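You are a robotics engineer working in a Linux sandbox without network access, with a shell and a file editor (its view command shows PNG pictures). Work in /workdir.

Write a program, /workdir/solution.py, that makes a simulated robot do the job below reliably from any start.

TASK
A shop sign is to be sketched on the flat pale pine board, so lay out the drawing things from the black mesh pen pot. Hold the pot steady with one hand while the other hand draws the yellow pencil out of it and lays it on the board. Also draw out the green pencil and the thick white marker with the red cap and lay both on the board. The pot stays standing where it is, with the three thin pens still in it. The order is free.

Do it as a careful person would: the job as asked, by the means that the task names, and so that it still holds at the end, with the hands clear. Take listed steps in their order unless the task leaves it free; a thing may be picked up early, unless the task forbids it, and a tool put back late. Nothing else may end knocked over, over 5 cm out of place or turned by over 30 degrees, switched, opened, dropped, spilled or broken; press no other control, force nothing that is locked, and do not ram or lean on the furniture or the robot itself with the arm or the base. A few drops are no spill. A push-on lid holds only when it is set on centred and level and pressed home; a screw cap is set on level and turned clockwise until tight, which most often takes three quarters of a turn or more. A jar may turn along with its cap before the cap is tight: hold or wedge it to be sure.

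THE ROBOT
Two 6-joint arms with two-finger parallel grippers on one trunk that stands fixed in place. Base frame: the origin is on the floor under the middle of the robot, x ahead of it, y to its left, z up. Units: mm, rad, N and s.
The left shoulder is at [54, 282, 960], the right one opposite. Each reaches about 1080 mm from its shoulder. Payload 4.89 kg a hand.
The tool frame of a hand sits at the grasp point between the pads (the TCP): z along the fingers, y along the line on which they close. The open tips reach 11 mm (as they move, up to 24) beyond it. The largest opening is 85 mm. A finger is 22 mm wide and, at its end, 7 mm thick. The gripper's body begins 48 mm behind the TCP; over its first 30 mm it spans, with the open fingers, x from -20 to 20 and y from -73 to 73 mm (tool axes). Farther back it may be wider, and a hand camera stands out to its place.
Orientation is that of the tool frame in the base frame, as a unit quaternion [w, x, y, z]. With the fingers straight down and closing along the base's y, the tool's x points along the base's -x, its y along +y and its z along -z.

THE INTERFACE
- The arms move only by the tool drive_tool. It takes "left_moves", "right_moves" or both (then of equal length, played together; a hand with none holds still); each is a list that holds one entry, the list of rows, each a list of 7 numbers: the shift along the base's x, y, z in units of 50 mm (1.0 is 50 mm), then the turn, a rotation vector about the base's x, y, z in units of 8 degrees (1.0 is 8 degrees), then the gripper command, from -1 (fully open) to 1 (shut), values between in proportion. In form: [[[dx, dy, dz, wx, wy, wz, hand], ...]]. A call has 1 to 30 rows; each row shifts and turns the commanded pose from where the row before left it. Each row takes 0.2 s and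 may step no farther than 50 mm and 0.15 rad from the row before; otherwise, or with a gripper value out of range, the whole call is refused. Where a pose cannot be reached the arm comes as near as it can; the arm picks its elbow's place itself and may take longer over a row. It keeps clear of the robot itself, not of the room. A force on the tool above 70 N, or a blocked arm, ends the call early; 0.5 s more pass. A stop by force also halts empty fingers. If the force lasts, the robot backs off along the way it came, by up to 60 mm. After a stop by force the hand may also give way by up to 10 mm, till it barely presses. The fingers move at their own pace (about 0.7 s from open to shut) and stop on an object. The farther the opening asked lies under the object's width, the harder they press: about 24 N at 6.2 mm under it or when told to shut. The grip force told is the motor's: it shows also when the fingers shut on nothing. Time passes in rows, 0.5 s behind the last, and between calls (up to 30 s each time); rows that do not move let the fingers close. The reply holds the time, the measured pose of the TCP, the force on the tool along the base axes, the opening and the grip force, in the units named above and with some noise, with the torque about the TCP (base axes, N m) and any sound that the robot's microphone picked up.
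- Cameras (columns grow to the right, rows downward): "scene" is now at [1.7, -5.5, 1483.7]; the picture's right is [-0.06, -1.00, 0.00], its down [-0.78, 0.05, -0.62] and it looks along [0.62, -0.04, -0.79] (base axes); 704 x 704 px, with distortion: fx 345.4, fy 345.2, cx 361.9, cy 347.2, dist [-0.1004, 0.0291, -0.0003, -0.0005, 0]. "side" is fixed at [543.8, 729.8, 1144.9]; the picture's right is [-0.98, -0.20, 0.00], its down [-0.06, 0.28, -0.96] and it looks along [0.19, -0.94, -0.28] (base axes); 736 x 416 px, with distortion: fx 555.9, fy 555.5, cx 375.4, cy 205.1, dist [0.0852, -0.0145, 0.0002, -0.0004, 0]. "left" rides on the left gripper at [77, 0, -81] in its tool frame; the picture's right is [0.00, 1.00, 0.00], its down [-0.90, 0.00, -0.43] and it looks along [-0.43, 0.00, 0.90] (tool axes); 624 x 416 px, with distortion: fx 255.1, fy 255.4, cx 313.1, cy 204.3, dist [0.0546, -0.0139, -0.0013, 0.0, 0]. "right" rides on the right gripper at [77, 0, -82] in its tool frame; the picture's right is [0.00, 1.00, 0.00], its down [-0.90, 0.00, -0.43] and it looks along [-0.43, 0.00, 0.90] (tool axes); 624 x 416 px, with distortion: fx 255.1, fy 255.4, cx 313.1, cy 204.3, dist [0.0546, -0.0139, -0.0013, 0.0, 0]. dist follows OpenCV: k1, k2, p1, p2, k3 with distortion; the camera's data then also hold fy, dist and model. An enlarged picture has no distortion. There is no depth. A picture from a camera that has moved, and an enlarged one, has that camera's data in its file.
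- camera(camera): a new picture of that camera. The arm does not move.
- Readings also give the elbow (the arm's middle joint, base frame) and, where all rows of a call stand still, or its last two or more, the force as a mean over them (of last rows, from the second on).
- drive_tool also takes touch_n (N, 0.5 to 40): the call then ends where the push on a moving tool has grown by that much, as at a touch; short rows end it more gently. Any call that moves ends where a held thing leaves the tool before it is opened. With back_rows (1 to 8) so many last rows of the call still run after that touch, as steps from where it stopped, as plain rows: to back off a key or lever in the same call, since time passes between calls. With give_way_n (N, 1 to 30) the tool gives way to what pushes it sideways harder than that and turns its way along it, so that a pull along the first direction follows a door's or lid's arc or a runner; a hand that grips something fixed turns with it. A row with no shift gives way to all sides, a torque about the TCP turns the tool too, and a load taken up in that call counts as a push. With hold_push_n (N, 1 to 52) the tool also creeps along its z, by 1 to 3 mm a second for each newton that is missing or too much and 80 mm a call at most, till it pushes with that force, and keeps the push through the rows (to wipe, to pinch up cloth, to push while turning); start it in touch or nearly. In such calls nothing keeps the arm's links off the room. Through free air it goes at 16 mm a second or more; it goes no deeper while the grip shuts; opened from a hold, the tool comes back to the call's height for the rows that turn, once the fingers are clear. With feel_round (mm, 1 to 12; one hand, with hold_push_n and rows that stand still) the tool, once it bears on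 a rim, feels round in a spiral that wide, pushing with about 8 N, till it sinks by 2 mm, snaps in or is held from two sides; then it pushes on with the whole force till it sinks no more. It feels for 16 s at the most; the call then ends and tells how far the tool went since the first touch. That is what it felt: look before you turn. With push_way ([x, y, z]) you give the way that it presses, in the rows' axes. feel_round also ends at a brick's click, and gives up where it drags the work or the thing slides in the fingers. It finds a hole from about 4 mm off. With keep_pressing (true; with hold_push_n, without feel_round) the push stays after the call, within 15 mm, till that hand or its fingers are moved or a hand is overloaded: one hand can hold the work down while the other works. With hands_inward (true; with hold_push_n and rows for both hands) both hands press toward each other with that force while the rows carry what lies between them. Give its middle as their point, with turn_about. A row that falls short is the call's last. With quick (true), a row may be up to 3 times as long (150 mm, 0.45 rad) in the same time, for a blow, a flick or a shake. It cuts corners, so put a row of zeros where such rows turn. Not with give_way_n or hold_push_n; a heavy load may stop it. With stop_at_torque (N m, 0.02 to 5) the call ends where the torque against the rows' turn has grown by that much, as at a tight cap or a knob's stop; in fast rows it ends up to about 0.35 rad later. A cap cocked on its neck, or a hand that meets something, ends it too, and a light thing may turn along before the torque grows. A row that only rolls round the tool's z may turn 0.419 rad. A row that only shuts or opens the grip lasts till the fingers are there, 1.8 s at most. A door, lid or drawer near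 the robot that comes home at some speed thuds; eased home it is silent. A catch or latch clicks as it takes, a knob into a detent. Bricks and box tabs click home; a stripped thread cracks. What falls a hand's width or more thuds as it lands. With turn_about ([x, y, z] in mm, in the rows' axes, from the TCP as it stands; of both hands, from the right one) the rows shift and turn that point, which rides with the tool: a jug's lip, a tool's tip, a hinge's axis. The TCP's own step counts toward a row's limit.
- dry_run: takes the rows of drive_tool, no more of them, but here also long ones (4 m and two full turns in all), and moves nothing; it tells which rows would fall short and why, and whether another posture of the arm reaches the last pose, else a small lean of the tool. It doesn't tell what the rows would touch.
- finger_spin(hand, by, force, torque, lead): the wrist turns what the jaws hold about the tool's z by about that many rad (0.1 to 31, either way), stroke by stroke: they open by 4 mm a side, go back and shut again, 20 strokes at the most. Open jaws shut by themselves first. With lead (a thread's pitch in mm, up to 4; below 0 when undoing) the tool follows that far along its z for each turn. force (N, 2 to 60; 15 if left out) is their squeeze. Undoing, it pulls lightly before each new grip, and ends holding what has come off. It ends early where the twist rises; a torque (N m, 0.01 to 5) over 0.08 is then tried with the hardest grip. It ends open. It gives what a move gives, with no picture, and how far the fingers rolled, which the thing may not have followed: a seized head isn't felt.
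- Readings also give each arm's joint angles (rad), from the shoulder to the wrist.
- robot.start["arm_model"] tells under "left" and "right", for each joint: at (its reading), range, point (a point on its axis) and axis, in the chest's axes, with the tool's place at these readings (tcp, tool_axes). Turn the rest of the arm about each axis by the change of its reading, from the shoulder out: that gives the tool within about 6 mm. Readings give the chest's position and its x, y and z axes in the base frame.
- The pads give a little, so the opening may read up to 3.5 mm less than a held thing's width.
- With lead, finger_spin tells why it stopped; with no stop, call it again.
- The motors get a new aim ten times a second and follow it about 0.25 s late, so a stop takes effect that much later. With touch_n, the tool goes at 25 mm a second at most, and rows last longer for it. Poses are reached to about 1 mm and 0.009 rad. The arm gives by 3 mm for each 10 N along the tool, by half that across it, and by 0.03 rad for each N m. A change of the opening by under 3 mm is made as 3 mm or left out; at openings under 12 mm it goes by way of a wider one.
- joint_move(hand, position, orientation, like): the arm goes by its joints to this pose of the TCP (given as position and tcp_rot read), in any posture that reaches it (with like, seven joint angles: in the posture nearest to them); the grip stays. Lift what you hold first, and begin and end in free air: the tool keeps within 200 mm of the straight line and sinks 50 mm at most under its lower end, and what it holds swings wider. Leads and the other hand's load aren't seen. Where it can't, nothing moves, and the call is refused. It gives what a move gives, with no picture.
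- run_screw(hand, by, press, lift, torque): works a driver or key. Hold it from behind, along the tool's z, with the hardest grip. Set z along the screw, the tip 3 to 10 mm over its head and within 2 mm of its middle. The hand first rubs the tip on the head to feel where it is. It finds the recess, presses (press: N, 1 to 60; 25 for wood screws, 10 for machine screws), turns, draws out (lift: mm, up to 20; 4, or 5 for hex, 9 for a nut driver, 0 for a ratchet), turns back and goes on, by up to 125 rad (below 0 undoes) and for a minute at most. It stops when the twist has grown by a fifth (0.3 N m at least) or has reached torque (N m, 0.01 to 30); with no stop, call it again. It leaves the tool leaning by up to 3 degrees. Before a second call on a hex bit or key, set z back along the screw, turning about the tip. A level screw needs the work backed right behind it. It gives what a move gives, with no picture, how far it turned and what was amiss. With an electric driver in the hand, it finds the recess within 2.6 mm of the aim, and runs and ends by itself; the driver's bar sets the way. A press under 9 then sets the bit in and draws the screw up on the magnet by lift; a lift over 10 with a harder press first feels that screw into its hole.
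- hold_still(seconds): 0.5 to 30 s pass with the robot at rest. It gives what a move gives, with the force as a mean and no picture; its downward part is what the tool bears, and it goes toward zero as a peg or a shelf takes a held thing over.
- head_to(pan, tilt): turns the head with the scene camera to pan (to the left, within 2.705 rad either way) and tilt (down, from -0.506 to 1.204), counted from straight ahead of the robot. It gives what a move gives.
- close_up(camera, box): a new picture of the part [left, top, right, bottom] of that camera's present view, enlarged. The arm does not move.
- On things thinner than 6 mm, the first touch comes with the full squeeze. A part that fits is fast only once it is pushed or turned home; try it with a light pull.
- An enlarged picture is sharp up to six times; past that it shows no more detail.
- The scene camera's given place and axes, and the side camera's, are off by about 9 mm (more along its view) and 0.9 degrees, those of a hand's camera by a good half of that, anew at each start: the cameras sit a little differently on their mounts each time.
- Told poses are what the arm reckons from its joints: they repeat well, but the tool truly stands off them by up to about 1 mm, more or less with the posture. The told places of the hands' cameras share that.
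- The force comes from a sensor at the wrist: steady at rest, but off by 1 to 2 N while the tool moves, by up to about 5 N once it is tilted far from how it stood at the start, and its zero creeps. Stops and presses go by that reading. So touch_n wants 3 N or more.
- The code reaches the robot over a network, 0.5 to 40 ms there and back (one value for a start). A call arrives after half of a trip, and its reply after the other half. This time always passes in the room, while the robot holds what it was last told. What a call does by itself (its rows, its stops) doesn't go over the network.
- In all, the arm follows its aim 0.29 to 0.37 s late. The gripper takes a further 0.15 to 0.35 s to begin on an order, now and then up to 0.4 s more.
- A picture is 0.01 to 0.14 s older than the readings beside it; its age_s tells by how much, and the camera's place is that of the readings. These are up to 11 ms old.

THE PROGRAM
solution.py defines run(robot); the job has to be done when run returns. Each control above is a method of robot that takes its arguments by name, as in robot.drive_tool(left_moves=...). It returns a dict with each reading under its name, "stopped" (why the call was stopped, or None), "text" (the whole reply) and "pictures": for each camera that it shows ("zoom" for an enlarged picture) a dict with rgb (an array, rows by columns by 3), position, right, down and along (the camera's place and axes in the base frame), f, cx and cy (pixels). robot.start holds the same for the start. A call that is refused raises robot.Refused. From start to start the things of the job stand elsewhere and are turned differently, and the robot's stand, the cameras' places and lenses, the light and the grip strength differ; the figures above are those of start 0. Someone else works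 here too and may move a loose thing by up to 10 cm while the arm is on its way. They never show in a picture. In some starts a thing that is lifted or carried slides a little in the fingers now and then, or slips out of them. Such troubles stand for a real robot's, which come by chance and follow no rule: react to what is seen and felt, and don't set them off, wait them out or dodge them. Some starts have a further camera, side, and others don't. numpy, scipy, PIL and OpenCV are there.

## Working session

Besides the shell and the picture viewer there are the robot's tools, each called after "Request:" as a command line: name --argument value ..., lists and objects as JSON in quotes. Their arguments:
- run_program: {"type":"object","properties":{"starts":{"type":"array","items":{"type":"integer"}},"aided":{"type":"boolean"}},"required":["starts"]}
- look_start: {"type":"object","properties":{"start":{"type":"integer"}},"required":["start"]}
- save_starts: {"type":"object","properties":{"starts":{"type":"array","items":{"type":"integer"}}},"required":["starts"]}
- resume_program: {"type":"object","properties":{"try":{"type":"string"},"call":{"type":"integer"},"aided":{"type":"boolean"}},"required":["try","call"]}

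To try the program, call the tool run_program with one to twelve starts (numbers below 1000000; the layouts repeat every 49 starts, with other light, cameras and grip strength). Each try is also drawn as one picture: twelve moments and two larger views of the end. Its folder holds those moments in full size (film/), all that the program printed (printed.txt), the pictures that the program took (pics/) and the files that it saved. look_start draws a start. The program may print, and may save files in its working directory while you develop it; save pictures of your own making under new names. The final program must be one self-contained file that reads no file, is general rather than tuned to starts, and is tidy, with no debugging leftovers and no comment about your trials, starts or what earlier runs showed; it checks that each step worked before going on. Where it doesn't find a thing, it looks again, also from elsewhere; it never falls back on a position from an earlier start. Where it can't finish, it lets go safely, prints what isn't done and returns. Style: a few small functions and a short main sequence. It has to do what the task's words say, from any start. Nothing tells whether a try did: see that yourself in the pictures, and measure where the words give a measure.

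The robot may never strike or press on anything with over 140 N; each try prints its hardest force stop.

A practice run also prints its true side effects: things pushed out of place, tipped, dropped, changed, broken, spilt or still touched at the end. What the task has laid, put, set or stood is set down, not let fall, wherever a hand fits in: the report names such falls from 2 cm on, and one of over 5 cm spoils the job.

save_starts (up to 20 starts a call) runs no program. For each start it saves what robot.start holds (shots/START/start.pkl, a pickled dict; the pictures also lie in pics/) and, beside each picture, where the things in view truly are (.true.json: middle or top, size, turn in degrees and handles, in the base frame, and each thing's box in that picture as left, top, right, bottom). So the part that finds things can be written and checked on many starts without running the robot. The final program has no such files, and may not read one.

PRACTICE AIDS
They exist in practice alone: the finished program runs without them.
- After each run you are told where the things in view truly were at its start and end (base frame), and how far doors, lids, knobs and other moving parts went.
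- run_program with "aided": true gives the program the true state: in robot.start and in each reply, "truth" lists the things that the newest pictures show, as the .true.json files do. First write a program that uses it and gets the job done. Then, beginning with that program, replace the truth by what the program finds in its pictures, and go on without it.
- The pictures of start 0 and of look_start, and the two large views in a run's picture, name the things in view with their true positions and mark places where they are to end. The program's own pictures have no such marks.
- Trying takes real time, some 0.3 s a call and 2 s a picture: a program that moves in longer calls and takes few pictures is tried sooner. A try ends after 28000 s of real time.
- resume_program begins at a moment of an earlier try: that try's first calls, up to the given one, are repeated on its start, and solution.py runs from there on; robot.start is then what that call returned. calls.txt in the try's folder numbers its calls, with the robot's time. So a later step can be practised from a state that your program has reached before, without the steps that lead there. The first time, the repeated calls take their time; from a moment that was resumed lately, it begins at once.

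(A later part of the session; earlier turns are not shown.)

```bash
cd /workdir; sed -n 1,520p master.py
```

```text
"""Lay the two pencils and the marker from the pen pot on the pine board.

The program looks, plans one transfer, carries it out and looks again, until all three lie on the board.
Lengths are in mm in the base frame. A thing is a straight stick, given by its ends: foot (point or cap), then top.
"""
from collections import namedtuple
from dataclasses import dataclass, field, replace
from itertools import product

import cv2
import numpy as np
from scipy import ndimage
from scipy.spatial import distance
from scipy.spatial.transform import Rotation

Pose = namedtuple("Pose", "p R")
Grasp = namedtuple("Grasp", "hand pose opening lift worth")
Kind = namedtuple("Kind", "length radius grips bands")

UP = np.array([0.0, 0.0, 1.0])
TABLE_Z, TABLE_DEPTH, WALL_GAP = 735.0, 350.0, 20.0
POT_RADIUS, POT_HEIGHT, POT_FLOOR = 40.0, 98.0, 3.0
BOARD_SIZE = np.array([260.0, 200.0, 20.0])
RIM_Z, BOARD_Z = TABLE_Z + POT_HEIGHT, TABLE_Z + BOARD_SIZE[2]

# grips: depths under the top at which to grasp; bands: colour, from and to (from the foot), weight.
ERASER, CLICKER = ("pink", 165, 170, 4), ("metal", 135, 141, 3)
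KINDS = {"green pencil": Kind(172, 4.0, (22, 30, 38), [("green", 25, 148, 14), ERASER]),
         "yellow pencil": Kind(172, 4.0, (22, 30, 38), [("yellow", 25, 148, 14), ERASER]),
         "marker": Kind(135, 9.0, (12, 17, 22), [("red", 8, 42, 4), ("white", 56, 120, 10), ("red", 130, 134, 8)]),
         "red pen": Kind(142, 5.0, (), [("red", 60, 128, 12), CLICKER]),
         "blue pen": Kind(142, 5.0, (), [("blue", 55, 128, 12), CLICKER]),
         "black pen": Kind(142, 5.0, (), [("black", 104, 128, 8), ("black", 50, 90, 3), CLICKER])}
WANTED = ("green pencil", "yellow pencil", "marker")

# The right arm's measures; the left arm is its mirror image.
MIRROR = {"right": np.array([1.0, 1.0, 1.0]), "left": np.array([1.0, -1.0, 1.0])}
ARM_BASE = np.array([60.0, -420.0, 960.0])
UPPER, FORE, OFFSET, WRIST, TOOL = 425.0, 392.0, 134.0, 100.0, 242.0
LIMITS = np.array([[-1.2, -1.2, 0.16, 0.3, 0.3, -2.98], [1.6, 1.9, 2.75, 4.5, 2.4, 2.98]])
PARK, LOOKOUT = np.array([450.0, -460.0, 1050.0]), np.array([520.0, -130.0, 1180.0])
CAMERA, CAMERA_TILT = np.array([77.0, 0.0, -81.0]), 25.5
NEAR_BOX, WIDE_BOX, AHEAD_BOX = [155, 100, 471, 310], [78, 52, 546, 364], [78, 0, 546, 312]
OPEN, STANDOFF, HOLD_STANDOFF, ABOVE = 85.0, 60.0, 85.0, 150.0
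MOST_ROUNDS, MOST_FAILURES = 20, 5


class Failed(Exception):
    """A step did not work, so the room has to be looked at afresh."""


class Slipped(Failed):
    """A thing has left the fingers; that casts no doubt on what was seen or planned."""


@dataclass
class Room:
    """What is known of the table. The board is (x, y, heading).

    keep_out widens the pot while it is known roughly. Where no ordinary grasp is left, leeway lets the fingers
    brush that far past loose things and grip that much nearer their tips."""
    back: float = None
    pot: np.ndarray = None
    board: np.ndarray = None
    easel: np.ndarray = None
    keep_out: float = 0.0
    leeway: float = 0.0
    things: dict = field(default_factory=dict)
    arms: dict = field(default_factory=dict)
    tried: list = field(default_factory=list)

    def without(self, name):
        return replace(self, things={other: ends for other, ends in self.things.items() if other != name})

    def in_pot(self, name):
        ends = self.things.get(name)
        return ends is not None and ends[1, 2] > RIM_Z

    def on_board(self, name):
        return name in self.things and not self.in_pot(name) and overhang(self.board, self.things[name]).max() < -3


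# Geometry and the arm

def unit(v):
    return v / np.linalg.norm(v, axis=-1, keepdims=True)


def dot(a, b):
    return np.sum(a * b, axis=-1)


def level(heading):
    return np.stack([np.cos(heading), np.sin(heading), 0 * heading], -1)


def grid(*axes):
    return np.stack(np.meshgrid(*axes, indexing="ij"), -1).reshape(-1, len(axes))


def frame(first, second):
    second = unit(second - dot(second, first)[..., None] * first)
    return np.stack(np.broadcast_arrays(first, second, np.cross(first, second)), -1)


def tool_axes(heading, pitch):
    """The tool's axes with the fingers pointing along heading and down by pitch (degrees), closing level."""
    heading, pitch = np.broadcast_arrays(np.radians(heading), np.radians(pitch))
    z = level(heading) * np.cos(pitch)[..., None] - UP * np.sin(pitch)[..., None]
    y = level(heading + np.pi / 2)
    return np.stack([np.cross(y, z), y, z], -1)


def moved(pose, shift=0.0, ahead=0.0):
    return Pose(pose.p + shift + ahead * pose.R[..., 2], pose.R)


def to_base(pose, points):
    return pose.p[..., None, :] + points @ np.swapaxes(pose.R, -1, -2)


def to_tool(pose, points):
    return (points - pose.p) @ pose.R


def parked(hand):
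    return Pose(PARK * MIRROR[hand], tool_axes(0, 90))


def line_distance(points, ends):
    way = ends[1] - ends[0]
    share = np.clip((points - ends[0]) @ way / (way @ way), 0, 1)
    return np.linalg.norm(points - ends[0] - share[..., None] * way, axis=-1)


def board_axes(heading):
    return np.stack([level(heading), level(heading + np.pi / 2)], -2)


def overhang(board, points):
    """How far points lie beyond the board's ends and sides; negative inside."""
    return np.abs((points[..., :2] - board[:2]) @ board_axes(board[2])[:, :2].T) - BOARD_SIZE[:2] / 2


def joints_for(hand, pose, slack=0.0):
    """Joint angles for tool poses, elbow up; NaN where out of reach."""
    m = MIRROR[hand]
    x, z = pose.R[..., 0] * m, pose.R[..., 2] * m
    c = pose.p * m - TOOL * z - ARM_BASE
    with np.errstate(invalid="ignore"):
        q1 = np.arctan2(c[..., 1], c[..., 0]) - np.arcsin(OFFSET / np.hypot(c[..., 0], c[..., 1]))
        e, n = level(q1), level(q1 + np.pi / 2)
        tip = np.arctan2(dot(z, e), -z[..., 2])
        r, h = dot(c, e) - WRIST * np.cos(tip), c[..., 2] - WRIST * np.sin(tip)
        bend = (r * r + h * h - UPPER ** 2 - FORE ** 2) / (2 * UPPER * FORE)
        q3 = np.arccos(np.minimum(bend, 1))
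        q2 = np.arctan2(r, h) - np.arctan2(FORE * np.sin(q3), UPPER + FORE * np.cos(q3))
        x0 = -np.cos(tip)[..., None] * e - np.sin(tip)[..., None] * UP
        q6 = np.arctan2(dot(x, np.cross(z, x0)), dot(x, x0))
        q = np.stack([q1, q2, q3, q2 + q3 + tip, np.arccos(dot(z, n)), q6], -1)
    return np.where(np.all((q > LIMITS[0] - slack) & (q < LIMITS[1] + slack), -1, keepdims=True), q, np.nan)


def pose_at(hand, q):
    """The tool's pose at these joint angles, and the chain of points from the elbow to the gripper."""
    q1, q2, q3, q4, q5, q6 = np.moveaxis(q[..., None], -2, 0)
    e, n, m = level(q1[..., 0]), level(q1[..., 0] + np.pi / 2), MIRROR[hand]
    ray = lambda angle: np.sin(angle) * e + np.cos(angle) * UP
    across = ray(q2 + q3 - q4 + np.pi / 2)
    z = np.cos(q5) * n + np.sin(q5) * ray(q2 + q3 - q4 + np.pi)
    x = -np.cos(q6) * across - np.sin(q6) * np.cross(z, across)
    elbow = ARM_BASE + UPPER * ray(q2)
    wrist = elbow + FORE * ray(q2 + q3)
    centre = wrist + OFFSET * n + WRIST * across
    chain = np.stack([elbow + 138 * n, elbow, wrist, wrist + OFFSET * n, centre, centre + 110 * z], -2)
    return Pose((centre + TOOL * z) * m, np.stack([x * m, np.cross(z * m, x * m), z * m], -1)), chain * m


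def joint_path(hand, start, goal, count):
    return pose_at(hand, np.linspace(joints_for(hand, start, slack=0.3), joints_for(hand, goal), count))[0]


def tip_reach(opening):
    """How far the fingertips reach beyond the TCP."""
    return np.sqrt(57.0 ** 2 - (opening / 2 - 5.7) ** 2) - 32.7


def pad_depth(R, opening):
    """How far the lowest corner of the pads lies under the TCP."""
    corners = grid([-8.0, 8.0], [-opening / 2 - 6.5, opening / 2 + 6.5], [tip_reach(opening) - 3])
    return (-R[..., 2, :] @ corners.T).max(-1) + 3


def gripper_balls(opening):
    """The gripper and its camera as balls (x, y, z, radius) in the tool frame."""
    side, tip = opening / 2, tip_reach(opening)
    link = np.linspace([side + 22, tip - 47], [54 + side / 5, -64 - side / 2], 4)
    knuckle = np.linspace([side + 7, tip - 45], [12, -72], 3)
    half = [(x, side + 3.5, tip - z, 3.5) for x in (-7.5, 0, 7.5) for z in (3.5, 10, 17, 25, 33)]
    half += [(0, side + 6, tip - z, 7) for z in (12, 22, 32)]
    half += [(x, y, z, 9) for x in (-7, 7) for y, z in link] + [(x, y, z, 8) for x in (-10, 10) for y, z in knuckle]
    half += [(0, 10, -63, 15), (0, 22, -82, 21), (-47, 6, -92, 13), (-19, 12, -115, 17), (19, 12, -115, 17)]
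    body = [(0, 0, -135, 41), (0, 0, -170, 41), (-45, 0, -110, 19), (82, 0, -100, 21), (55, 0, -117, 11)]
    return np.vstack([half, np.multiply(half, [1, -1, 1, 1]), body])


def arm_balls(hand, pose, opening, held=None, slack=0.0):
    """Centres and radii of balls that cover forearm, wrist, gripper and what it holds."""
    chain = pose_at(hand, joints_for(hand, pose, slack))[1]
    spots = [(0, 0, 64), *[(1, t, 64) for t in np.linspace(0, 0.8, 5)], (2, 0, 74), (2, 0.6, 48), (2, 1.1, 48),
             (3, 0.5, 48), (3, 1.1, 48), (4, -0.15, 48), (4, 0.3, 43)]
    arm = np.stack([chain[..., i, :] * (1 - t) + chain[..., i + 1, :] * t for i, t, _ in spots], -2)
    tool = gripper_balls(opening)
    if held is not None:
        tool = np.vstack([tool, np.c_[np.linspace(*held, 12), np.full(12, 9.0)]])
    return np.concatenate([arm, to_base(pose, tool[:, :3])], -2), np.r_[[r for _, _, r in spots], tool[:, 3]]


# Finding things in pictures: models are laid over the picture and shifted until they fit best

def project(view, points):
    d = points - view["position"]
    depth = np.maximum(d @ view["along"], 1.0)
    x, y = d @ view["right"] / depth, d @ view["down"] / depth
    k1, k2 = view.get("dist", (0, 0))[:2]
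    r2 = np.minimum(x * x + y * y, 3.0)
    scale = view["f"] * (1 + k1 * r2 + k2 * r2 * r2)
    return view["cx"] + x * scale, view["cy"] + y * scale


def sample(view, image, points, beyond=0.0):
    return ndimage.map_coordinates(image, project(view, points)[::-1], order=1, cval=beyond)


def pixels(view, size, near):
    return size * view["f"] / np.linalg.norm(near - view["position"])


def blur(view, image, size, near):
    return cv2.GaussianBlur(image.astype(np.float32), (0, 0), max(pixels(view, size, near), 0.5))


def light(view):
    return np.log(view["rgb"].max(-1) + 25.0)


def contrast(view, image, edge, step):
    """How much the image rises across edge points in the direction of step, from -1 to 1."""
    rise = sample(view, image, edge + step, np.nan) - sample(view, image, edge - step, np.nan)
    return np.nan_to_num(np.tanh(1.5 * rise))


def refine(score, start, spread, rounds=10, count=150):
    """Climb from start to the nearby best of score; returns the place and its score."""
    random, best = np.random.default_rng(0), np.array(start, float)
    for step in range(rounds):
        tries = best + random.normal(size=(count, len(best))) * spread * 0.75 ** step
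        best = tries[np.argsort(score(tries))[-count // 15:]].mean(0)
    return best, score(best[None])[0]


def mount_error(views):
    """Shift and roll of a hand's camera on its mount, from where the open fingertips appear."""
    outline = np.array([((x, 42.5, 11), (0, -0.6, 0.8)) for x in np.linspace(-6, 6, 7)]
                       + [((-11, 42.5, z), (-0.5, -0.85, 0)) for z in np.linspace(-8, 6, 7)]
                       + [((10, y, 10), (0.8, 0, 0.6)) for y in np.linspace(43.2, 47, 5)])
    edge, out = np.concatenate([outline, outline * [1, -1, 1]]).transpose(1, 0, 2)
    images = [blur(view, light(view), 0.4, view["tool"].p) for view in views]

    def score(errors, gap=0.6):
        seen = edge - errors[:, None, :3] - np.cross(errors[:, None, 3:] * [-0.55, 0, 0.83], edge - [0, 0, 11])
        return np.mean([contrast(view, image, to_base(view["tool"], seen), gap * out @ view["tool"].R.T)
                        for view, image in zip(views, images)], axis=(0, 2))
    across, along = np.arange(-17, 17.1, 1.4), np.arange(-36, 36.1, 3.0)
    tries = grid(across, across, along) @ np.c_[frame(unit(11 * UP - CAMERA), np.array([0, 1, 0])).T[::-1], np.zeros(3)]
    return refine(score, tries[np.argmax(score(tries, 1.2))], np.array([1.2, 0.7, 1.2, 0.008]))[0]


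def corrected(view, error):
    p, R = view["tool"]
    turn, pivot = Rotation.from_rotvec(R @ (error[3] * np.array([-0.55, 0, 0.83]))), p + 11 * R[:, 2]
    axes = {key: turn.apply(view[key]) for key in ("right", "down", "along")}
    return dict(view, position=pivot + turn.apply(view["position"] - pivot) + R @ error[:3], **axes)


def find_back_edge(views, near):
    """The x beyond near at which the table's top gives way to the dark wall."""
    tries = np.arange(near[0], 1300.0)
    edge = grid(tries, near[1] + np.arange(-300, 301, 15.0), [TABLE_Z]).reshape(len(tries), -1, 3)
    fall = sum(contrast(view, blur(view, np.log(view["rgb"][..., 1] + 25.0), 1.5, near), edge, [-6, 0, 0]).mean(-1)
               for view in views)
    return tries[np.argmax(ndimage.gaussian_filter1d(fall, 3))]


def pot_score(view, near, gap):
    """A function that tells how well pots at given places fit the dark foot and rim in a view from above."""
    image = blur(view, light(view), gap / 2, near)
    foot, rim = np.radians(np.arange(-90, 91, 10)), np.radians(np.arange(70, 291, 12.2))
    heights = np.r_[1.0 + 3 * np.sin(foot) ** 4, POT_HEIGHT - 2.5 * np.sin(rim) ** 2]

    def score(places):
        ray = unit(view["position"] - places - 45 * UP)[:, None]
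        out = level(np.arctan2(ray[..., 1], ray[..., 0]) + np.r_[foot, rim])
        edge = places[:, None] + POT_RADIUS * out + heights[:, None] * UP
        return contrast(view, image, edge, gap * unit(np.cross(np.cross(UP, out), ray))).mean(-1)
    return score


def spot_pot(view, middle):
    tries = middle + grid(np.arange(-175, 176, 4.0), np.arange(-500, 501, 4.0), [0.0])
    scores = pot_score(view, middle, 4)(tries)
    return tries[np.argmax(scores)], scores.max()


def find_pot(views, near):
    """The pot's place, its worst fit in any view, and the views shifted so that they agree on it."""
    tries = near + grid(*[np.arange(-50, 51, 2.5)] * 2, [0.0])
    pot = tries[np.argmax(sum(pot_score(view, near, 2.5)(tries) for view in views))]
    planes = np.array([[view["right"], view["down"]] for view in views])
    shifts, fits = zip(*[refine(lambda shift, score=pot_score(view, pot, 1.0): score(pot + shift @ plane), (0, 0), 2.5)
                         for view, plane in zip(views, planes)])
    trust = np.array([1.0, 0.3])
    mean = np.linalg.lstsq(np.vstack(planes * trust[:, None])[:, :2], np.hstack(shifts * trust), rcond=None)[0]
    views = [dict(view, position=view["position"] + (plane[:, :2] @ mean - shift) @ plane)
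             for view, plane, shift in zip(views, planes, shifts)]
    return pot + np.r_[mean, 0], min(fits), views


def pot_again(view, pot, side):
    """The pot's place shifted along side to where a near view shows its flanks, and the fit."""
    image, ray = blur(view, light(view), 0.5, pot), view["position"] - pot
    turn, height = grid([-1, 1], np.linspace(3, POT_HEIGHT - 2, 24)).T
    out = level(np.arctan2(ray[1], ray[0]) + turn * np.arccos(POT_RADIUS / np.hypot(*ray[:2])))
    tries = pot + np.arange(-7, 7.1, 0.25)[:, None] * unit(side * [1, 1, 0])
    fits = contrast(view, image, tries[:, None] + (POT_RADIUS - 1.5) * out + height[:, None] * UP, 2.2 * out)
    fits = np.sort(fits.reshape(len(tries), 2, -1).mean(-1)) @ [0.75, 0.25]
    return tries[np.argmax(fits)], fits.max()


def board_edges(view, near, gap):
    """A function that tells, for boards at given places, how well the view shows each of their four pale sides."""
    near = np.r_[near[:2], BOARD_Z]
    pale = cv2.blur(np.log(view["rgb"] + 20.0) @ [-2, 2, 2], (3, 3))
    image = blur(view, ndimage.grey_opening(pale, 2 * round(pixels(view, 12, near)) + 1), gap / 2, near)
    outs = np.repeat([[1, 0], [-1, 0], [0, 1], [0, -1]], 8, axis=0)
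    edges = (outs + np.tile(np.linspace(-0.85, 0.85, 8), 4)[:, None] * outs[:, ::-1]) * BOARD_SIZE[:2] / 2

    def fits(places):
        axes = board_axes(places[:, 2])
        out, top = outs @ axes, np.insert(places[:, None, :2], 2, BOARD_Z, axis=2) + edges @ axes
        facing = dot(view["position"] - top, out)[..., None] > 0
        return contrast(view, image, top - facing * BOARD_SIZE[2] * UP, -gap * out).reshape(-1, 4, 8).mean(-1)
    return fits


def find_board(view, near, span):
    def score(gap):
        fits = board_edges(view, near, gap)
        return lambda places: np.sort(fits(places)) @ [0.625, 0.125, 0.125, 0.125]
    tries = grid(*[np.arange(c - s, c + s, 14.0) for c, s in zip(near, span)], np.radians(np.arange(0, 180, 10)))
    fine = score(6)
    return max((refine(fine, start, np.array([7, 7, 0.06])) for start in tries[np.argsort(-score(14)(tries))[:8]]),
               key=lambda found: found[1])


def board_in_place(view, board):
    """How well an end and a side of the board, seen past the shut fingers, fit its known place."""
    fits = board_edges(dict(view, rgb=view["rgb"][:270]), board, 6)
    return fits(board + grid(*[np.arange(-9, 9.1, 3)] * 2, [-0.04, 0, 0.04])).reshape(-1, 2, 2).max(-1).min(-1).max()


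def colour_map(view, colour):
    """How much of the colour each pixel has, from 0 to 1."""
    r, g, b = np.moveaxis(cv2.GaussianBlur(view["rgb"].astype(np.float32), (0, 0), 0.7), -1, 0)
    most, least = np.max([r, g, b], 0), np.min([r, g, b], 0)
    tests = {"green": [((g - np.maximum(r, b)) / (g + 20), 0.0, 0.2)],
             "blue": [((b - np.maximum(r, g)) / (b + 20), 0.08, 0.3)],
             "yellow": [((np.minimum(r, g) - b) / (most + 20), 0.3, 0.55)],
             "red": [((r - g - b) / (r + 120), 0.1, 0.45)],
             "pink": [(g / (r + 1), 0.42, 0.52), (g / (r + 1), 0.85, 0.75), (b / (g + 1), 0.68, 0.8), (r, 60, 110)],
             "white": [(least / (most + 1), 0.55, 0.8), (least, 45, 80)],
             "black": [(most, 70, 35)],
             "metal": [(g, 50, 130)]}
    return np.prod([np.clip((value - none) / (full - none), 0, 1) for value, none, full in tests[colour]], 0)


def ridge_map(view, colour, radius, near):
    """Where the view has a stripe of the colour about as wide as a stick of this radius."""
    shown, radius = colour_map(view, colour), 1.8 if colour == "metal" else radius
    inner, outer = [cv2.blur(shown, (2 * round(pixels(view, k * radius, near)) + 1,) * 2) for k in (1.05, 3)]
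    return blur(view, np.maximum(inner - outer, 0) / 0.65, 0.7, near)


def band_points(ends, band):
    return ends[..., :1, :] + np.linspace(*band[1:])[:, None] * unit(ends[..., 1:, :] - ends[..., :1, :])


def stick_score(views, radius, bands, near):
    """A function that tells how well sticks with given ends lie on the stripes of their colours."""
    maps = [(view, ridge_map(view, band[0], radius, near), band) for view in views for band in bands]
    return lambda ends: np.concatenate([sample(view, ridge, band_points(ends, band))
                                        for view, ridge, band in maps], -1).mean(-1)


def find_standing(views, kind, pot):
    """The ends of a thing that stands in the pot, and how plainly its body shows there."""
    score = stick_score(views, kind.radius, kind.bands, pot + POT_HEIGHT * UP)
    line = lambda xy: pot + np.insert(xy.reshape(-1, 2, 2), 2, [POT_FLOOR, POT_HEIGHT], axis=2)
    beyond = lambda xy: np.maximum(np.linalg.norm(xy.reshape(-1, 2, 2), axis=-1) + kind.radius - 37, 0).sum(-1)
    fit = lambda xy: score(line(xy)) - 0.02 * beyond(xy)
    disc = lambda step: [xy for xy in grid(*[np.arange(-36, 37, step)] * 2) if np.hypot(*xy) < 38 - kind.radius]
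    tries = np.array([[*a, *b] for a in disc(9.0) for b in disc(3.0)])
    foot, at_rim = line(refine(fit, tries[np.argmax(fit(tries))], np.array([4, 4, 1.5, 1.5]))[0])[0]
    ends = np.array([foot, foot + kind.length * unit(at_rim - foot)])
    return ends, stick_score(views, kind.radius, [max(kind.bands, key=lambda band: band[3])], at_rim)(ends)


def resting(board, kind, places):
    """The ends of things that lie on the board or the table with their middles and headings at places."""
    line = places[:, None] + np.c_[[-0.5, 0, 0.5]] * kind.length * level(places[:, 2])[:, None]
    on = overhang(board, line).max(-1) < 0
    line[..., 2] = np.where(on | on[:, 1:2], BOARD_Z, TABLE_Z) + kind.radius
    return line[:, ::2]


def find_lying(view, kind, room, near, span):
    """The ends of a thing that lies on the table within span of near, and how well they fit the view."""
    near, (colour, first, last, _) = np.r_[near[:2], BOARD_Z], kind.bands[0]
    maps = [ridge_map(view, colour, kind.radius, near)]
    maps += [1 / 3 + 2 / 3 * blur(view, colour_map(view, band[0]), 1.5, near) for band in kind.bands[1:]]

    def fit(places):
        ends = resting(room.board, kind, places)
        return np.prod([sample(view, shown, band_points(ends, band)).mean(-1) for band, shown in zip(kind.bands, maps)], 0)
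    spots = grid(np.arange(room.back - TABLE_DEPTH - 30, room.back + 10, 2.0), near[1] + np.arange(-span, span, 2.0), [0.0])
    shown = sample(view, maps[0], resting(room.board, kind, spots).mean(1)) * (np.abs(spots[:, 0] - near[0]) < span)
    spots, headings = spots[np.argsort(-shown)[:2400:2]], np.radians(np.arange(0, 360, 4))
    tries = (spots[:, None] + (kind.length - first - last) / 2 * level(headings) + headings[:, None] * UP).reshape(-1, 3)
    best, value = refine(fit, tries[np.argmax(fit(tries))], np.array([4, 4, 0.04]))
    return resting(room.board, kind, best[None])[0], value


def find_again(view, kind, ends, side, hidden):
    """The thing's ends shifted along side to where a near view shows it beyond its hidden length, and the fit."""
    bands = [(colour, max(first, hidden), last, weight) for colour, first, last, weight in kind.bands if last > hidden]
    score = stick_score([view], kind.radius, bands, ends[1])
    fit = lambda shifts: score(ends + shifts[..., None] * side)
    tries = grid(*[np.arange(-9, 9.1, 1.0)] * 2)
    best, value = refine(fit, tries[np.argmax(fit(tries))], np.ones(2), rounds=5)
    return ends + best[:, None] * side, value


# Planning

def outside(*gaps):
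    """Distance from a block, given how far a point lies beyond each of its faces."""
    gaps = np.stack(np.broadcast_arrays(*gaps))
    return np.linalg.norm(np.maximum(gaps, 0), axis=0) + np.minimum(gaps.max(0), 0)


def clearance(room, hand, pose, opening, held=None, slack=0.0):
    """For each pose, the least gap to table, wall, trunk, board, easel, pot, things and other arm; -1000 out of reach."""
    centres, radii = arm_balls(hand, pose, opening, held, slack)
    x, y, z = np.moveaxis(centres, -1, 0)
    from_easel = np.hypot(x - room.easel[0], np.maximum(y - room.easel[1], 0))
    gaps = [outside(room.back - TABLE_DEPTH - x, z - TABLE_Z),
            room.back + WALL_GAP - x - np.clip(z - 1080, 0, 70),
            outside(x - 240, z - 960),
            outside(*np.moveaxis(overhang(room.board, centres), -1, 0), z - BOARD_Z),
            outside(from_easel - 200 + 0.35 * (z - TABLE_Z), z - 1150)]
    if room.pot is not None:
        gaps.append(outside(np.hypot(x - room.pot[0], y - room.pot[1]) - POT_RADIUS, z - RIM_Z) - room.keep_out)
    for name, (foot, top) in room.things.items():
        gaps.append(line_distance(centres, [foot, top - 3 * unit(top - foot)]) - KINDS[name].radius + room.leeway)
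    for other in room.arms.keys() - {hand}:
        others, sizes = room.arms[other]
        gaps.append((distance.cdist(np.nan_to_num(centres).reshape(-1, 3), others) - sizes - 6).min(-1).reshape(x.shape))
    return np.nan_to_num((np.min(gaps, 0) - radii).min(-1), nan=-1000)


def route(room, hand, start, goal, opening, held=None):
    """The stops of a roomy way from start to goal that keeps what is held over the table, or None if all touch something."""
    vias = [[[], [moved(pose, max(1030 - pose.p[2], 50) * UP)], [moved(pose, [-120, 0, 70])]] for pose in (start, goal)]
    ways = [[start, *vias[0][i], *middle, *vias[1][j], goal] for middle in ([], [parked(hand)])
            for i, j in sorted(grid(range(3), range(3)), key=lambda pair: sum(pair ** 2))]
    at_ends = min(clearance(room, hand, pose, opening, held, slack=0.3) for pose in (start, goal))
    gaps = []
    for way in ways:
        paths = [joint_path(hand, a, b, 24) for a, b in zip(way, way[1:])]
        gaps.append(min(clearance(room, hand, path, opening, held, slack=0.3).min() for path in paths))
        if held is not None:
            over_table = min(to_base(path, held).mean(1)[:, 0].min() for path in paths) - room.back + TABLE_DEPTH
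            gaps[-1] = min(gaps[-1], 12 + max(over_table, 0) / 6)
        if gaps[-1] > min(at_ends - 1, 25):
            break
    return ways[np.argmax(gaps)][1:] if max(gaps) > max(min(at_ends - 3, 2), -500) else None


def view_pose(room, hand, target, heading, elevation, away, opening, held):
    """The free pose nearest to the wanted one from which the hand's camera faces the target, or None."""
    turn, lower, farther = grid(np.arange(-60, 61, 5.0), [0, 8, 16, 24], [0, 40, 80]).T
    R = tool_axes(heading + turn, elevation - lower + CAMERA_TILT)
    p = target - (away + farther)[:, None] * tool_axes(heading + turn, elevation - lower)[..., 2] - R @ CAMERA
    cost = np.abs(turn) + lower + farther / 8 + 1000 * (clearance(room, hand, Pose(p, R), opening, held) < 22)
    return Pose(p[np.argmin(cost)], R[np.argmin(cost)]) if cost.min() < 1000 else None


def standing_grasps(room, name):
    """Slanting grasps near the top of a thing in the pot: poses, opening, the lift that frees it, and their worth."""
    (foot, top), kind = room.things[name], KINDS[name]
    heading, pitch, depth = grid(np.arange(-110, 111, 5.0), np.arange(14, 63, 4.0), kind.grips).T
    axis, z = unit(top - foot), tool_axes(heading, pitch)[..., 2]
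    y = unit(np.cross(axis, z))
    pose = Pose(top - depth[:, None] * axis - (15 + min(room.leeway, 4)) * z, np.stack([np.cross(y, z), y, z], -1))
    rise = max([RIM_Z] + [ends[1, 2] for ends in room.without(name).things.values()]) + 22 - foot[2]
    slant = axis / axis[2] - UP
    lift = rise * (UP + slant * (1 - 0.16 / max(np.linalg.norm(slant), 0.16)))
    return pose, 2 * kind.radius + 13, lift, 0.08 * depth - 0.04 * np.abs(np.degrees(np.arcsin(-z @ axis)) - 35)
```

```bash
cd /workdir; sed -n 520,1100p master.py
```

```text
def lying_grasps(room, name):
    """The same for grasps from above on a thing that lies on the table or the board."""
    (foot, top), kind = room.things[name], KINDS[name]
    way, share, lean, roll = grid([-1, 1], np.linspace(0.15, 0.85, 7), np.arange(-36, 37, 12.0), [-24, -12, 0, 12, 24]).T
    axis, at = unit(top - foot), foot + share[:, None] * (top - foot)
    R = tool_axes(np.degrees(np.arctan2(way * axis[1], way * axis[0])), 90 + lean)
    R = Rotation.from_rotvec(np.radians(roll)[:, None] * axis).as_matrix() @ R
    floor = np.where(overhang(room.board, at).max(-1) < 12, BOARD_Z, TABLE_Z)
    height = np.maximum(floor + 0.5, at[:, 2] - 10) + pad_depth(R, 2 * kind.radius + 4)
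    pose = Pose(at + R[..., 2] * ((height - at[:, 2]) / R[:, 2, 2])[:, None], R)
    return pose, 2 * kind.radius + 16, 80 * UP, -0.05 * np.abs(lean) - 0.2 * np.abs(roll) - 8 * np.abs(share - 0.5)


def grasps(room, hand, name):
    """Grasps on the thing that are in reach and touch nothing else, the best first."""
    pose, opening, lift, worth = (standing_grasps if room.in_pot(name) else lying_grasps)(room, name)
    last = pose if room.in_pot(name) else moved(pose, 6 * UP)
    stages = [(moved(last, ahead=-back), opening) for back in (0, 10, 20, 32, 45, STANDOFF)]
    stages += [(last, 2 * KINDS[name].radius), (moved(pose, lift), opening)]
    bend = joints_for(hand, pose)[:, 2]
    gap = np.where(np.isnan(bend), -1000, 12.0)
    for (p, R), width in stages:
        free = gap > -2
        gap[free] = np.minimum(gap[free], clearance(room.without(name), hand, Pose(p[free], R[free]), width))
    worth = worth + np.minimum(gap, 5) + 0.3 * gap + 4 * np.minimum(bend, 0.6)
    worth -= 6 * sum(np.exp(-8 * np.sum((pose.R - R) ** 2, (1, 2))) for R in room.tried)
    return [Grasp(hand, Pose(pose.p[i], pose.R[i]), opening, lift, worth[i]) for i in np.argsort(-worth) if gap[i] > -2]


def lay_poses(room, hand, name, held):
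    """Poses that lay the held thing along the board, foot first and clear of what lies there, the best first."""
    radius, top, rest = KINDS[name].radius, unit(held[1] - held[0]), room.without(name)
    way, skew, across, roll = grid([0, 180], [0, -8, 8, -16, 16], np.arange(-56, 57, 14.0), [0, -12, 12, -24, 24]).T
    flat = level(room.board[2] + np.radians(way + skew))
    sideways = np.cross(UP, flat) * np.cos(np.radians(roll))[:, None] + UP * np.sin(np.radians(roll))[:, None]
    R = frame(unit(flat + 0.055 * UP), sideways) @ frame(top, np.array([0, -np.sign(top[0]), 0])).T
    p = np.r_[room.board[:2], 0] + across[:, None] * board_axes(room.board[2])[1] - R @ held.mean(0)
    p[:, 2] = BOARD_Z + np.maximum(pad_depth(R, 2 * radius + 12) + 1.5, radius - (R[:, 2] @ held.T).min(-1))
    ends = to_base(Pose(p, R), held)
    spacing = np.min([np.full(len(p), 45.0)] + [line_distance(np.linspace(ends[:, 0], ends[:, 1], 9), other).min(0)
                                                for other in rest.things.values()], 0)
    gap = np.min([clearance(rest, hand, Pose(p + up * UP, R), 2 * radius + 12) for up in (10, 70, ABOVE)], 0)
    fit = (gap > 8) & (spacing > 24) & (overhang(room.board, ends).max((-1, -2)) < -20)
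    slot = 0 if name == "marker" else 56
    cost = np.abs(np.abs(across) - slot) / 4 + (np.abs(skew) + np.abs(roll) - spacing) / 2 - np.minimum(gap, 11)
    return [Pose(p[i], R[i]) for i in np.argsort(cost) if fit[i]]


def plan_lay(room, hand, name, start, held):
    """The best lay pose to which there is a way from start, or None."""
    for pose in lay_poses(room, hand, name, held)[:24:3]:
        if route(room.without(name), hand, start, moved(pose, ABOVE * UP), 2 * KINDS[name].radius, held):
            return pose


def plan_grasp(room, hands, name):
    """The best grasp by one of these hands with which the thing can also be laid, or None."""
    for grasp in sorted((g for hand in hands for g in grasps(room, hand, name)[:60:2]), key=lambda g: -g.worth):
        start, top = moved(grasp.pose, ahead=-STANDOFF), moved(grasp.pose, grasp.lift)
        if (plan_lay(room, grasp.hand, name, top, to_tool(grasp.pose, room.things[name]))
                and route(room, grasp.hand, parked(grasp.hand), start, grasp.opening)):
            return grasp


def plan_hold(room, name):
    """The left hand's grip round the pot and the best grasp that it leaves the right hand, or None for both."""
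    options = []
    for heading, pitch in grid(np.arange(-90, 21, 10.0), [15, 20, 26]):
        hold = Pose(room.pot + (110 - 1.77 * pitch) * UP - 5 * level(np.radians(heading)), tool_axes(heading, pitch))
        way_in = [moved(hold, ahead=-back) for back in np.linspace(0, HOLD_STANDOFF, 5)]
        gap = min(clearance(replace(room, pot=None), "left", pose, OPEN) for pose in way_in)
        busy = replace(room, arms={"left": arm_balls("left", hold, 2 * POT_RADIUS)})
        for grasp in grasps(busy, "right", name)[:1] if gap > 2 else []:
            options.append((grasp.worth + min(gap, 7) - abs(heading + 50) / 30 - abs(pitch - 20) / 10, way_in, busy))
    for _, way_in, busy in sorted(options, key=lambda option: -option[0])[:12]:
        if route(room, "left", parked("left"), way_in[-1], OPEN) and (grasp := plan_grasp(busy, ["right"], name)):
            return way_in[0], grasp
    return None, None


def carried(pose, ends, new_ends):
    """The pose that brings a thing gripped at ends to new_ends with the least turn."""
    turn = Rotation.align_vectors(new_ends[1] - new_ends[0], ends[1] - ends[0])[0].as_matrix()
    return Pose(new_ends[0] + turn @ (pose.p - ends[0]), turn @ pose.R)


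def lean_gap(room, grasp, ends, places):
    """The least clearance while the grasp moves a thing from ends through places, lets go and backs off."""
    poses = [carried(grasp.pose, ends, place) for place in places]
    poses += [moved(poses[-1], ahead=-back) for back in (10, 20, 40, STANDOFF)]
    path = Pose(*map(np.array, zip(*poses)))
    return min(clearance(room, grasp.hand, path, opening).min() for opening in (grasp.opening, 0.0))


def plan_lean(room, name):
    """A grasp by the left hand and the places through which it leans the thing, inside the pot, toward the right arm.

    It is left either nearly upright or with its foot against the far wall, for between these it would topple."""
    ends, kind, rest, options = room.things[name], KINDS[name], room.without(name), []
    toward = np.arctan2(*(ARM_BASE - room.pot)[1::-1])
    upright = room.pot + np.outer([0, kind.length], UP) + POT_FLOOR * UP
    for turn, foot_out in grid(np.radians(np.arange(-60, 61, 5.0)), [20, -32]):
        out = level(toward + turn)
        foot = upright[0] + foot_out * out
        leaning = foot + np.outer([0, kind.length], unit(room.pot + (36 - kind.radius) * out + POT_HEIGHT * UP - foot))
        spacing = min([16.0] + [line_distance(np.linspace(*leaning, 30), other).min() for other in rest.things.values()])
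        for grasp in grasps(replace(room, things={**room.things, name: leaning}), "right", name)[:1]:
            options.append((grasp.worth + spacing + foot_out / 20, leaning))
    found = grasps(room, "left", name)[:300:3]
    for _, leaning in sorted(options, key=lambda option: -option[0])[:10] if found else []:
        places = np.concatenate([np.linspace(ends, upright, 3), np.linspace(upright, leaning, 5)[1:]]) + 25 * UP
        places = [*places, leaning + 12 * UP, leaning]
        gaps = [min(lean_gap(rest, grasp, ends, places), 9) for grasp in found]
        if max(gaps) > 4:
            return found[np.argmax(gaps)], places
    return None, None


# Moving

class Job:
    """The robot with its last readings, and all that has been learnt and done so far."""

    def __init__(self, robot):
        self.robot, self.state, self.room = robot, robot.start, Room()
        self.opening, self.held = dict.fromkeys(MIRROR, OPEN), dict.fromkeys(MIRROR)
        self.finger_views, self.mount = {hand: [] for hand in MIRROR}, {}
        self.laid, self.failures = set(), 0

    def pose(self, hand):
        turn = Rotation.from_quat(np.roll(self.state[hand + "_tcp_rot"], -1))
        return Pose(np.array(self.state[hand + "_position"]), turn.as_matrix())

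    def gap(self, hand):
        return self.state[hand + "_finger_gap"]

    def to_do(self):
        return [name for name in WANTED if not (name in self.laid and self.room.on_board(name))]

    def doubts(self, fit, least):
        """Whether a check's fit is too poor; the bar sinks when a fresh look has only led back to it."""
        return fit < least - 0.15 * self.failures


def drive(job, hand, steps, **guards):
    """Play the steps with one hand; returns why it was stopped, if it was."""
    rows = np.c_[np.vstack([steps, np.zeros(6)]), np.full(len(steps) + 1, 1 - 2 * job.opening[hand] / OPEN)]
    for first in range(0, len(rows), 30):
        job.state = job.robot.drive_tool(**{hand + "_moves": [rows[first:first + 30].tolist()]}, **guards)
        if job.state["stopped"]:
            note(job, "STOP", hand, job.state["stopped"][:90])  #D
            break
    job.room.arms[hand] = arm_balls(hand, job.pose(hand), job.opening[hand], slack=1.0)
    if job.held[hand] is not None and (job.gap(hand) < 3 or "left the tool" in (job.state["stopped"] or "")):
        job.held[hand] = None
        raise Slipped(f"the thing slipped out of the {hand} hand")
    return job.state["stopped"]


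def steps_along(path):
    turns = Rotation.from_matrix(path.R[1:] @ np.swapaxes(path.R[:-1], 1, 2)).as_rotvec()
    return np.c_[np.diff(path.p, axis=0) / 50, turns / np.radians(8)]


def expect_at(job, hand, goal):
    if np.linalg.norm(job.pose(hand).p - goal.p) > 5:
        note(job, "short", job.pose(hand).p - goal.p, job.state["text"][:200])  #D
        raise Failed(f"the {hand} hand did not get where it was sent")


def swing(job, hand, goal):
    """Move the hand by evenly turning joints."""
    start = job.pose(hand)
    count = 40 * np.linalg.norm(steps_along(joint_path(hand, start, goal, 41)).reshape(-1, 3), axis=1).max() / 0.85
    drive(job, hand, steps_along(joint_path(hand, start, goal, int(count) + 2)))
    expect_at(job, hand, goal)


def glide(job, hand, goal, pace=20.0, **guards):
    """Move the hand in a straight line, by at most pace mm a row."""
    whole = steps_along(Pose(*map(np.array, zip(job.pose(hand), goal))))
    count = int(max(np.linalg.norm(whole[0, :3]) * 50 / pace, np.linalg.norm(whole[0, 3:]) * 2)) + 1
    return drive(job, hand, np.repeat(whole / count, count, 0), **guards)


def travel(job, room, hand, goal):
    stops = route(room, hand, job.pose(hand), goal, job.opening[hand], job.held[hand])
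    if stops is None:
        raise Failed(f"the {hand} arm has no free way")
    for stop in stops:
        swing(job, hand, stop)


def set_fingers(job, hand, opening):
    job.opening[hand], job.held[hand] = opening, None
    drive(job, hand, np.zeros((4, 6)))


def park(job, room, hand):
    travel(job, room, hand, parked(hand))
    if job.opening[hand] < OPEN:
        set_fingers(job, hand, OPEN)


def withdraw(job, hand):
    """Set down what the hand still holds, let go, back off along the fingers and park."""
    if job.room.back is None:
        swing(job, hand, parked(hand))
    if np.linalg.norm(job.pose(hand).p - parked(hand).p) < 10:
        return
    if job.held[hand] is not None:
        glide(job, hand, moved(job.pose(hand), (TABLE_Z - job.pose(hand).p[2]) * UP), 5.0, touch_n=4)
    set_fingers(job, hand, min(job.gap(hand) + 12, OPEN))
    if job.pose(hand).p[2] < 950:
        glide(job, hand, moved(job.pose(hand), ahead=-HOLD_STANDOFF), 10.0)
    park(job, replace(job.room, keep_out=40.0), hand)


# Looking

def picture(job, hand, box=None):
    reply = job.robot.close_up(camera=hand, box=box) if box else job.robot.camera(camera=hand)
    view = dict(reply["pictures"]["zoom" if box else hand], tool=job.pose(hand), hand=hand)
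    keep(job, view, reply)  #D
    if job.gap(hand) > OPEN - 1:
        job.finger_views[hand].append(view)
    return view


def calibrated(job, view):
    return corrected(view, job.mount.get(view["hand"], np.zeros(4)))


def view_from(job, room, hand, target, heading, elevation, away, box):
    """A list of the one picture that the hand takes of the target, empty if it cannot get there."""
    goal = view_pose(room, hand, target, heading, elevation, away, job.opening[hand], job.held[hand])
    stops = goal and route(room, hand, job.pose(hand), goal, job.opening[hand], job.held[hand])
    for stop in stops or []:
        swing(job, hand, stop)
    return [picture(job, hand, box)] if stops else []


def wide_views(job):
    """Pictures of the whole table, taken as they are needed: the head's first, then each hand's."""
    job.state = job.robot.head_to(pan=0.05, tilt=0.75)
    scene = job.robot.camera(camera="scene")["pictures"]["scene"]
    u, v = map(int, project(scene, np.array([780.0, 70.0, TABLE_Z])))
    reply = job.robot.close_up(camera="scene", box=[u - 190, v - 190, u + 190, v + 190])
    keep(job, reply["pictures"]["zoom"], reply)  #D
    yield reply["pictures"]["zoom"]
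    for hand in MIRROR:
        swing(job, hand, Pose(LOOKOUT * MIRROR[hand], tool_axes(0, 70)))
        view = calibrated(job, picture(job, hand))
        swing(job, hand, parked(hand))
        yield view


def overview(job):
    """Find the table's back edge, the pot and the board roughly."""
    room = job.room
    for view in wide_views(job):
        back = find_back_edge([view], np.array([780.0, 70.0, TABLE_Z]))
        pot, pot_fit = spot_pot(view, np.array([back - TABLE_DEPTH / 2, 100, TABLE_Z]))
        board, board_fit = find_board(view, (back - TABLE_DEPTH / 2, -60), (160, 340))
        note(job, "head", back, pot, pot_fit, board, board_fit)  #D
        if pot_fit > 0.36 and board_fit > 0.4:
            room.back, room.pot, room.board = back, pot, board
            if room.easel is None:
                room.easel = np.array([back - 120, min(board[1] - 300, -420)])
            return
    raise Failed("the pot or the board is not in sight")


def take_views(job):
    """Pictures of the pot from all round and of the board from above, by both hands."""
    room = job.room
    rough, middle = replace(room, keep_out=70.0, back=room.back - 10), room.pot + 90 * UP
    round_pot = []
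    for heading, elevation in ((25, 28), (-20, 50), (-65, 28)):
        round_pot += view_from(job, rough, "left", middle, heading, elevation, 290, NEAR_BOX)
    park(job, rough, "left")
    for heading, elevation in ((25, 50), (65, 28)):
        round_pot += view_from(job, rough, "right", middle, heading, elevation, 290, NEAR_BOX)
    over_board = view_from(job, rough, "right", np.r_[room.board[:2], BOARD_Z] - [15, 0, 0], 10, 70, 330, WIDE_BOX)
    park(job, rough, "right")
    if len(round_pot) < 2 or not over_board:
        raise Failed("the hands cannot see the pot and the board")
    job.mount = {hand: mount_error(views[-8:]) for hand, views in job.finger_views.items() if views}
    return [calibrated(job, view) for view in round_pot], calibrated(job, over_board[0])


def seek(job, name):
    """Search the whole table for a thing that is neither in the pot nor on the board."""
    room = job.room
    for wide in wide_views(job):
        ends, fit = find_lying(wide, KINDS[name], room, (room.back - TABLE_DEPTH / 2, 80), 620)
        note(job, "   wide", name, fit, ends.round())  #D
        hand, middle = "left" if ends[:, 1].mean() > 0 else "right", ends.mean(0)
        views = view_from(job, room, hand, middle, 20 * MIRROR[hand][1], 70, 280, WIDE_BOX) if fit > 0.05 else []
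        park(job, room, hand)
        for view in views:
            ends, fit = find_lying(calibrated(job, view), KINDS[name], room, middle, 120)
            note(job, "   near", name, fit, ends.round())  #D
            if fit > 0.15:
                room.things[name] = ends
                return


def note_lying(room, view, names):
    for name in names:
        ends, fit = find_lying(view, KINDS[name], room, room.board, 150)
        note(JOB[0], "   lying", name, fit, ends.round())  #D
        if fit > 0.15:
            room.things[name] = ends


def survey(job):
    """Find the pot, the board and every thing afresh."""
    room = job.room
    overview(job)
    round_pot, over_board = take_views(job)
    pot, pot_fit, round_pot = find_pot(round_pot, room.pot)
    board, board_fit = find_board(over_board, room.board, (50, 50))
    note(job, "survey", job.mount["left"], job.mount["right"], pot, pot_fit, board, board_fit, len(round_pot))  #D
    if job.doubts(pot_fit, 0.25) or job.doubts(board_fit, 0.45):
        raise Failed("the pot or the board is not where the first look showed it")
    room.back, room.pot, room.board, room.things = find_back_edge(round_pot, pot - [30, 0, 0]), pot, board, {}
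    for name, kind in KINDS.items():
        ends, fit = find_standing(round_pot, kind, pot)
        note(job, "  ", name, fit, ends.round())  #D
        if fit > 0.1:
            room.things[name] = ends
    note_lying(room, over_board, [name for name in WANTED if name not in room.things])
    for name in [name for name in WANTED if name not in room.things]:
        seek(job, name)


# The steps of the job

def hold_pot(job, hold):
    """Close the left hand round the pot, in small steps so as not to jolt the pens."""
    travel(job, job.room, "left", moved(hold, ahead=-HOLD_STANDOFF))
    pot, fit = pot_again(calibrated(job, picture(job, "left", WIDE_BOX)), job.room.pot, hold.R[:, 1])
    note(job, "holdpot", fit, (pot - job.room.pot) @ hold.R[:, 1])  #D
    if job.doubts(fit, 0.45):
        raise Failed("the pot is not where it was")
    hold = moved(hold, pot - job.room.pot)
    glide(job, "left", moved(hold, ahead=-STANDOFF))
    glide(job, "left", hold, 5.0, touch_n=6)
    expect_at(job, "left", hold)
    for opening in np.linspace(OPEN, 2 * POT_RADIUS - 8, 5)[1:]:
        set_fingers(job, "left", opening)
    note(job, "hold gap", job.gap("left"), job.state["left_grip_force"], job.state["left_contact_force"])  #D
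    if job.gap("left") < 2 * POT_RADIUS - 6:
        raise Failed("the fingers did not close on the pot")


def release_pot(job):
    set_fingers(job, "left", OPEN)
    glide(job, "left", moved(job.pose("left"), ahead=-HOLD_STANDOFF), 10.0)
    park(job, job.room, "left")


def aim(job, name, grasp):
    """From just in front of the grasp, check that the thing has not moved and centre the fingers on it."""
    room, side = job.room, grasp.pose.R[:, 1]
    view, ends = calibrated(job, picture(job, grasp.hand, AHEAD_BOX)), room.things[name]
    seen, fit = find_again(view, KINDS[name], ends, side, POT_HEIGHT * room.in_pot(name))
    share = (grasp.pose.p - ends[0]) @ unit(ends[1] - ends[0]) / KINDS[name].length
    shift = np.array([1 - share, share]) @ (seen - ends) @ side * (fit > 0.2)
    note(job, "aim", name, grasp.hand, fit, shift)  #D
    if job.doubts(fit, 0.14):
        raise Failed(f"the {name} is not seen where it was")
    return moved(grasp.pose, (np.clip(shift, -3, 3) if room.in_pot(name) else shift) * side)


def take(job, name, grasp):
    """Close the fingers on the thing and check that they hold it alone."""
    hand, width = grasp.hand, 2 * KINDS[name].radius
    job.opening[hand] = grasp.opening
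    travel(job, job.room, hand, moved(grasp.pose, ahead=-STANDOFF))
    goal = aim(job, name, grasp)
    job.room.tried.append(goal.R)
    glide(job, hand, moved(goal, ahead=-45))
    glide(job, hand, goal, 5.0, touch_n=6)
    expect_at(job, hand, goal)
    job.laid.discard(name)
    set_fingers(job, hand, 0.0)
    note(job, "gap", job.gap(hand), job.state[hand + "_grip_force"], job.state[hand + "_contact_force"])  #D
    picture(job, hand, AHEAD_BOX)  #D
    if not width - 4.5 < job.gap(hand) < width + 3.5:
        raise Failed(f"the fingers did not close on the {name} alone")
    job.held[hand] = to_tool(grasp.pose, job.room.things.pop(name))


def find_board_again(job, hand):
    """With a thing in the hand, look from higher up for a board that has been moved, and for what lies on it."""
    room = job.room
    for view in view_from(job, room, hand, np.r_[room.board[:2], BOARD_Z] + [120, 0, 0], 0, 62, 470, None):
        view = calibrated(job, dict(view, rgb=view["rgb"][:250]))
        board, fit = find_board(view, room.board, (130, 130))
        note(job, "board again", board, fit)  #D
        if fit > 0.35:
            room.board = board
            note_lying(room, view, job.laid)


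def carry(job, name, hand):
    """Bring the held thing over a free place on the board; returns the pose that lays it there."""
    for least in (0.45, 0.3, -1):
        goal = plan_lay(job.room, hand, name, job.pose(hand), job.held[hand])
        if goal is None:
            raise Failed(f"there is no place for the {name}")
        travel(job, job.room, hand, moved(goal, ABOVE * UP))
        fit = board_in_place(calibrated(job, picture(job, hand)), job.room.board)
        note(job, "board", fit, job.gap(hand))  #D
        if fit > least:
            return goal
        find_board_again(job, hand)


def lay(job, name, hand, goal):
    """Lower the thing until it touches the board, let go and rise."""
    ends = to_base(goal, job.held[hand])
    glide(job, hand, moved(goal, 25 * UP))
    glide(job, hand, goal, 4.0, touch_n=4)
    left = job.pose(hand).p[2] - goal.p[2]
    note(job, "down", left, job.state[hand + "_contact_force"], job.gap(hand))  #D
    if left > 4:
        glide(job, hand, moved(goal, 0.3 * left * unit(goal.p - ends[0])), 2.0, touch_n=6)
        note(job, "down more", job.pose(hand).p[2] - goal.p[2], job.state[hand + "_contact_force"])  #D
    picture(job, hand)  #D
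    set_fingers(job, hand, 2 * KINDS[name].radius + 12)
    job.room.things[name] = ends
    job.laid.add(name)
    glide(job, hand, moved(goal, ABOVE * UP))
    park(job, job.room, hand)


def transfer(job, name, grasp, hold):
    """Move one thing to the board, with the pot held meanwhile if a hold is given."""
    note(job, "plan", name, grasp.hand, grasp.pose.p, grasp.pose.R[:, 2], grasp.worth, hold and hold.R[:, 2])  #D
    if hold:
        hold_pot(job, hold)
    take(job, name, grasp)
    top = moved(job.pose(grasp.hand), grasp.lift)
    glide(job, grasp.hand, top, 10.0)
    expect_at(job, grasp.hand, top)
    lay(job, name, grasp.hand, carry(job, name, grasp.hand))
    if hold:
        release_pot(job)


def lean_over(job, name, grasp, places):
    """Lean a thing that only the left hand reaches to the pot's near side; its foot stays in the pot."""
    ends = job.room.things[name]
    note(job, "lean", grasp.pose.R[:, 2], places[-1])  #D
    take(job, name, grasp)
    start = job.pose("left")
    for place in places:
        glide(job, "left", carried(start, ends, place), 4.0, touch_n=6)
    picture(job, "left", AHEAD_BOX)  #D
    set_fingers(job, "left", grasp.opening)
    job.room.things[name] = places[-1]
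    glide(job, "left", moved(job.pose("left"), ahead=-STANDOFF), 10.0)
    park(job, job.room, "left")


def next_step(job):
    """Do the first step that is possible. The yellow pencil only ever leaves a pot that is held."""
    room = job.room
    names = sorted((name for name in job.to_do() if name in room.things), key=room.in_pot)
    for leeway, name in product((0, 2, 4), names):
        room.leeway = job.failures + leeway
        hold, grasp = plan_hold(room, name) if name == "yellow pencil" else (None, None)
        if not grasp and not (name == "yellow pencil" and room.in_pot(name)):
            grasp = plan_grasp(room, MIRROR, name)
        if grasp:
            return transfer(job, name, grasp, hold)
    room.leeway = job.failures
    grasp, places = plan_lean(room, "yellow pencil") if room.in_pot("yellow pencil") else (None, None)
    if not grasp:
        raise Failed("nothing that is left to do is in reach")
    lean_over(job, "yellow pencil", grasp, places)


def clear_hands(job):
    for hand in MIRROR:
        try:
            withdraw(job, hand)
        except (Failed, job.robot.Refused) as why:
            print(f"The {hand} hand could not be parked: {why}")


def report(job):
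    missing = [f"the {name} is not laid on the board" for name in job.to_do()]
    missing += [f"the {name} is not seen in the pot" for name in KINDS if name not in WANTED and not job.room.in_pot(name)]
    print("Not done: " + "; ".join(missing) if missing else "Done: both pencils and the marker lie on the board.")


def run(robot):
    job = Job(robot)
    JOB.append(job)  #D
    clear_hands(job)
    for _ in range(MOST_ROUNDS):
        try:
            survey(job)
            if not job.to_do():
                break
            next_step(job)
            job.failures, job.room.tried = 0, []
        except (Failed, robot.Refused) as why:
            print("Looking again:", why)
            note(job, "FAILED", why)  #D
            job.failures = 0 if isinstance(why, Slipped) else job.failures + 1
            clear_hands(job)
            if job.failures == MOST_FAILURES:
                break
    report(job)
```

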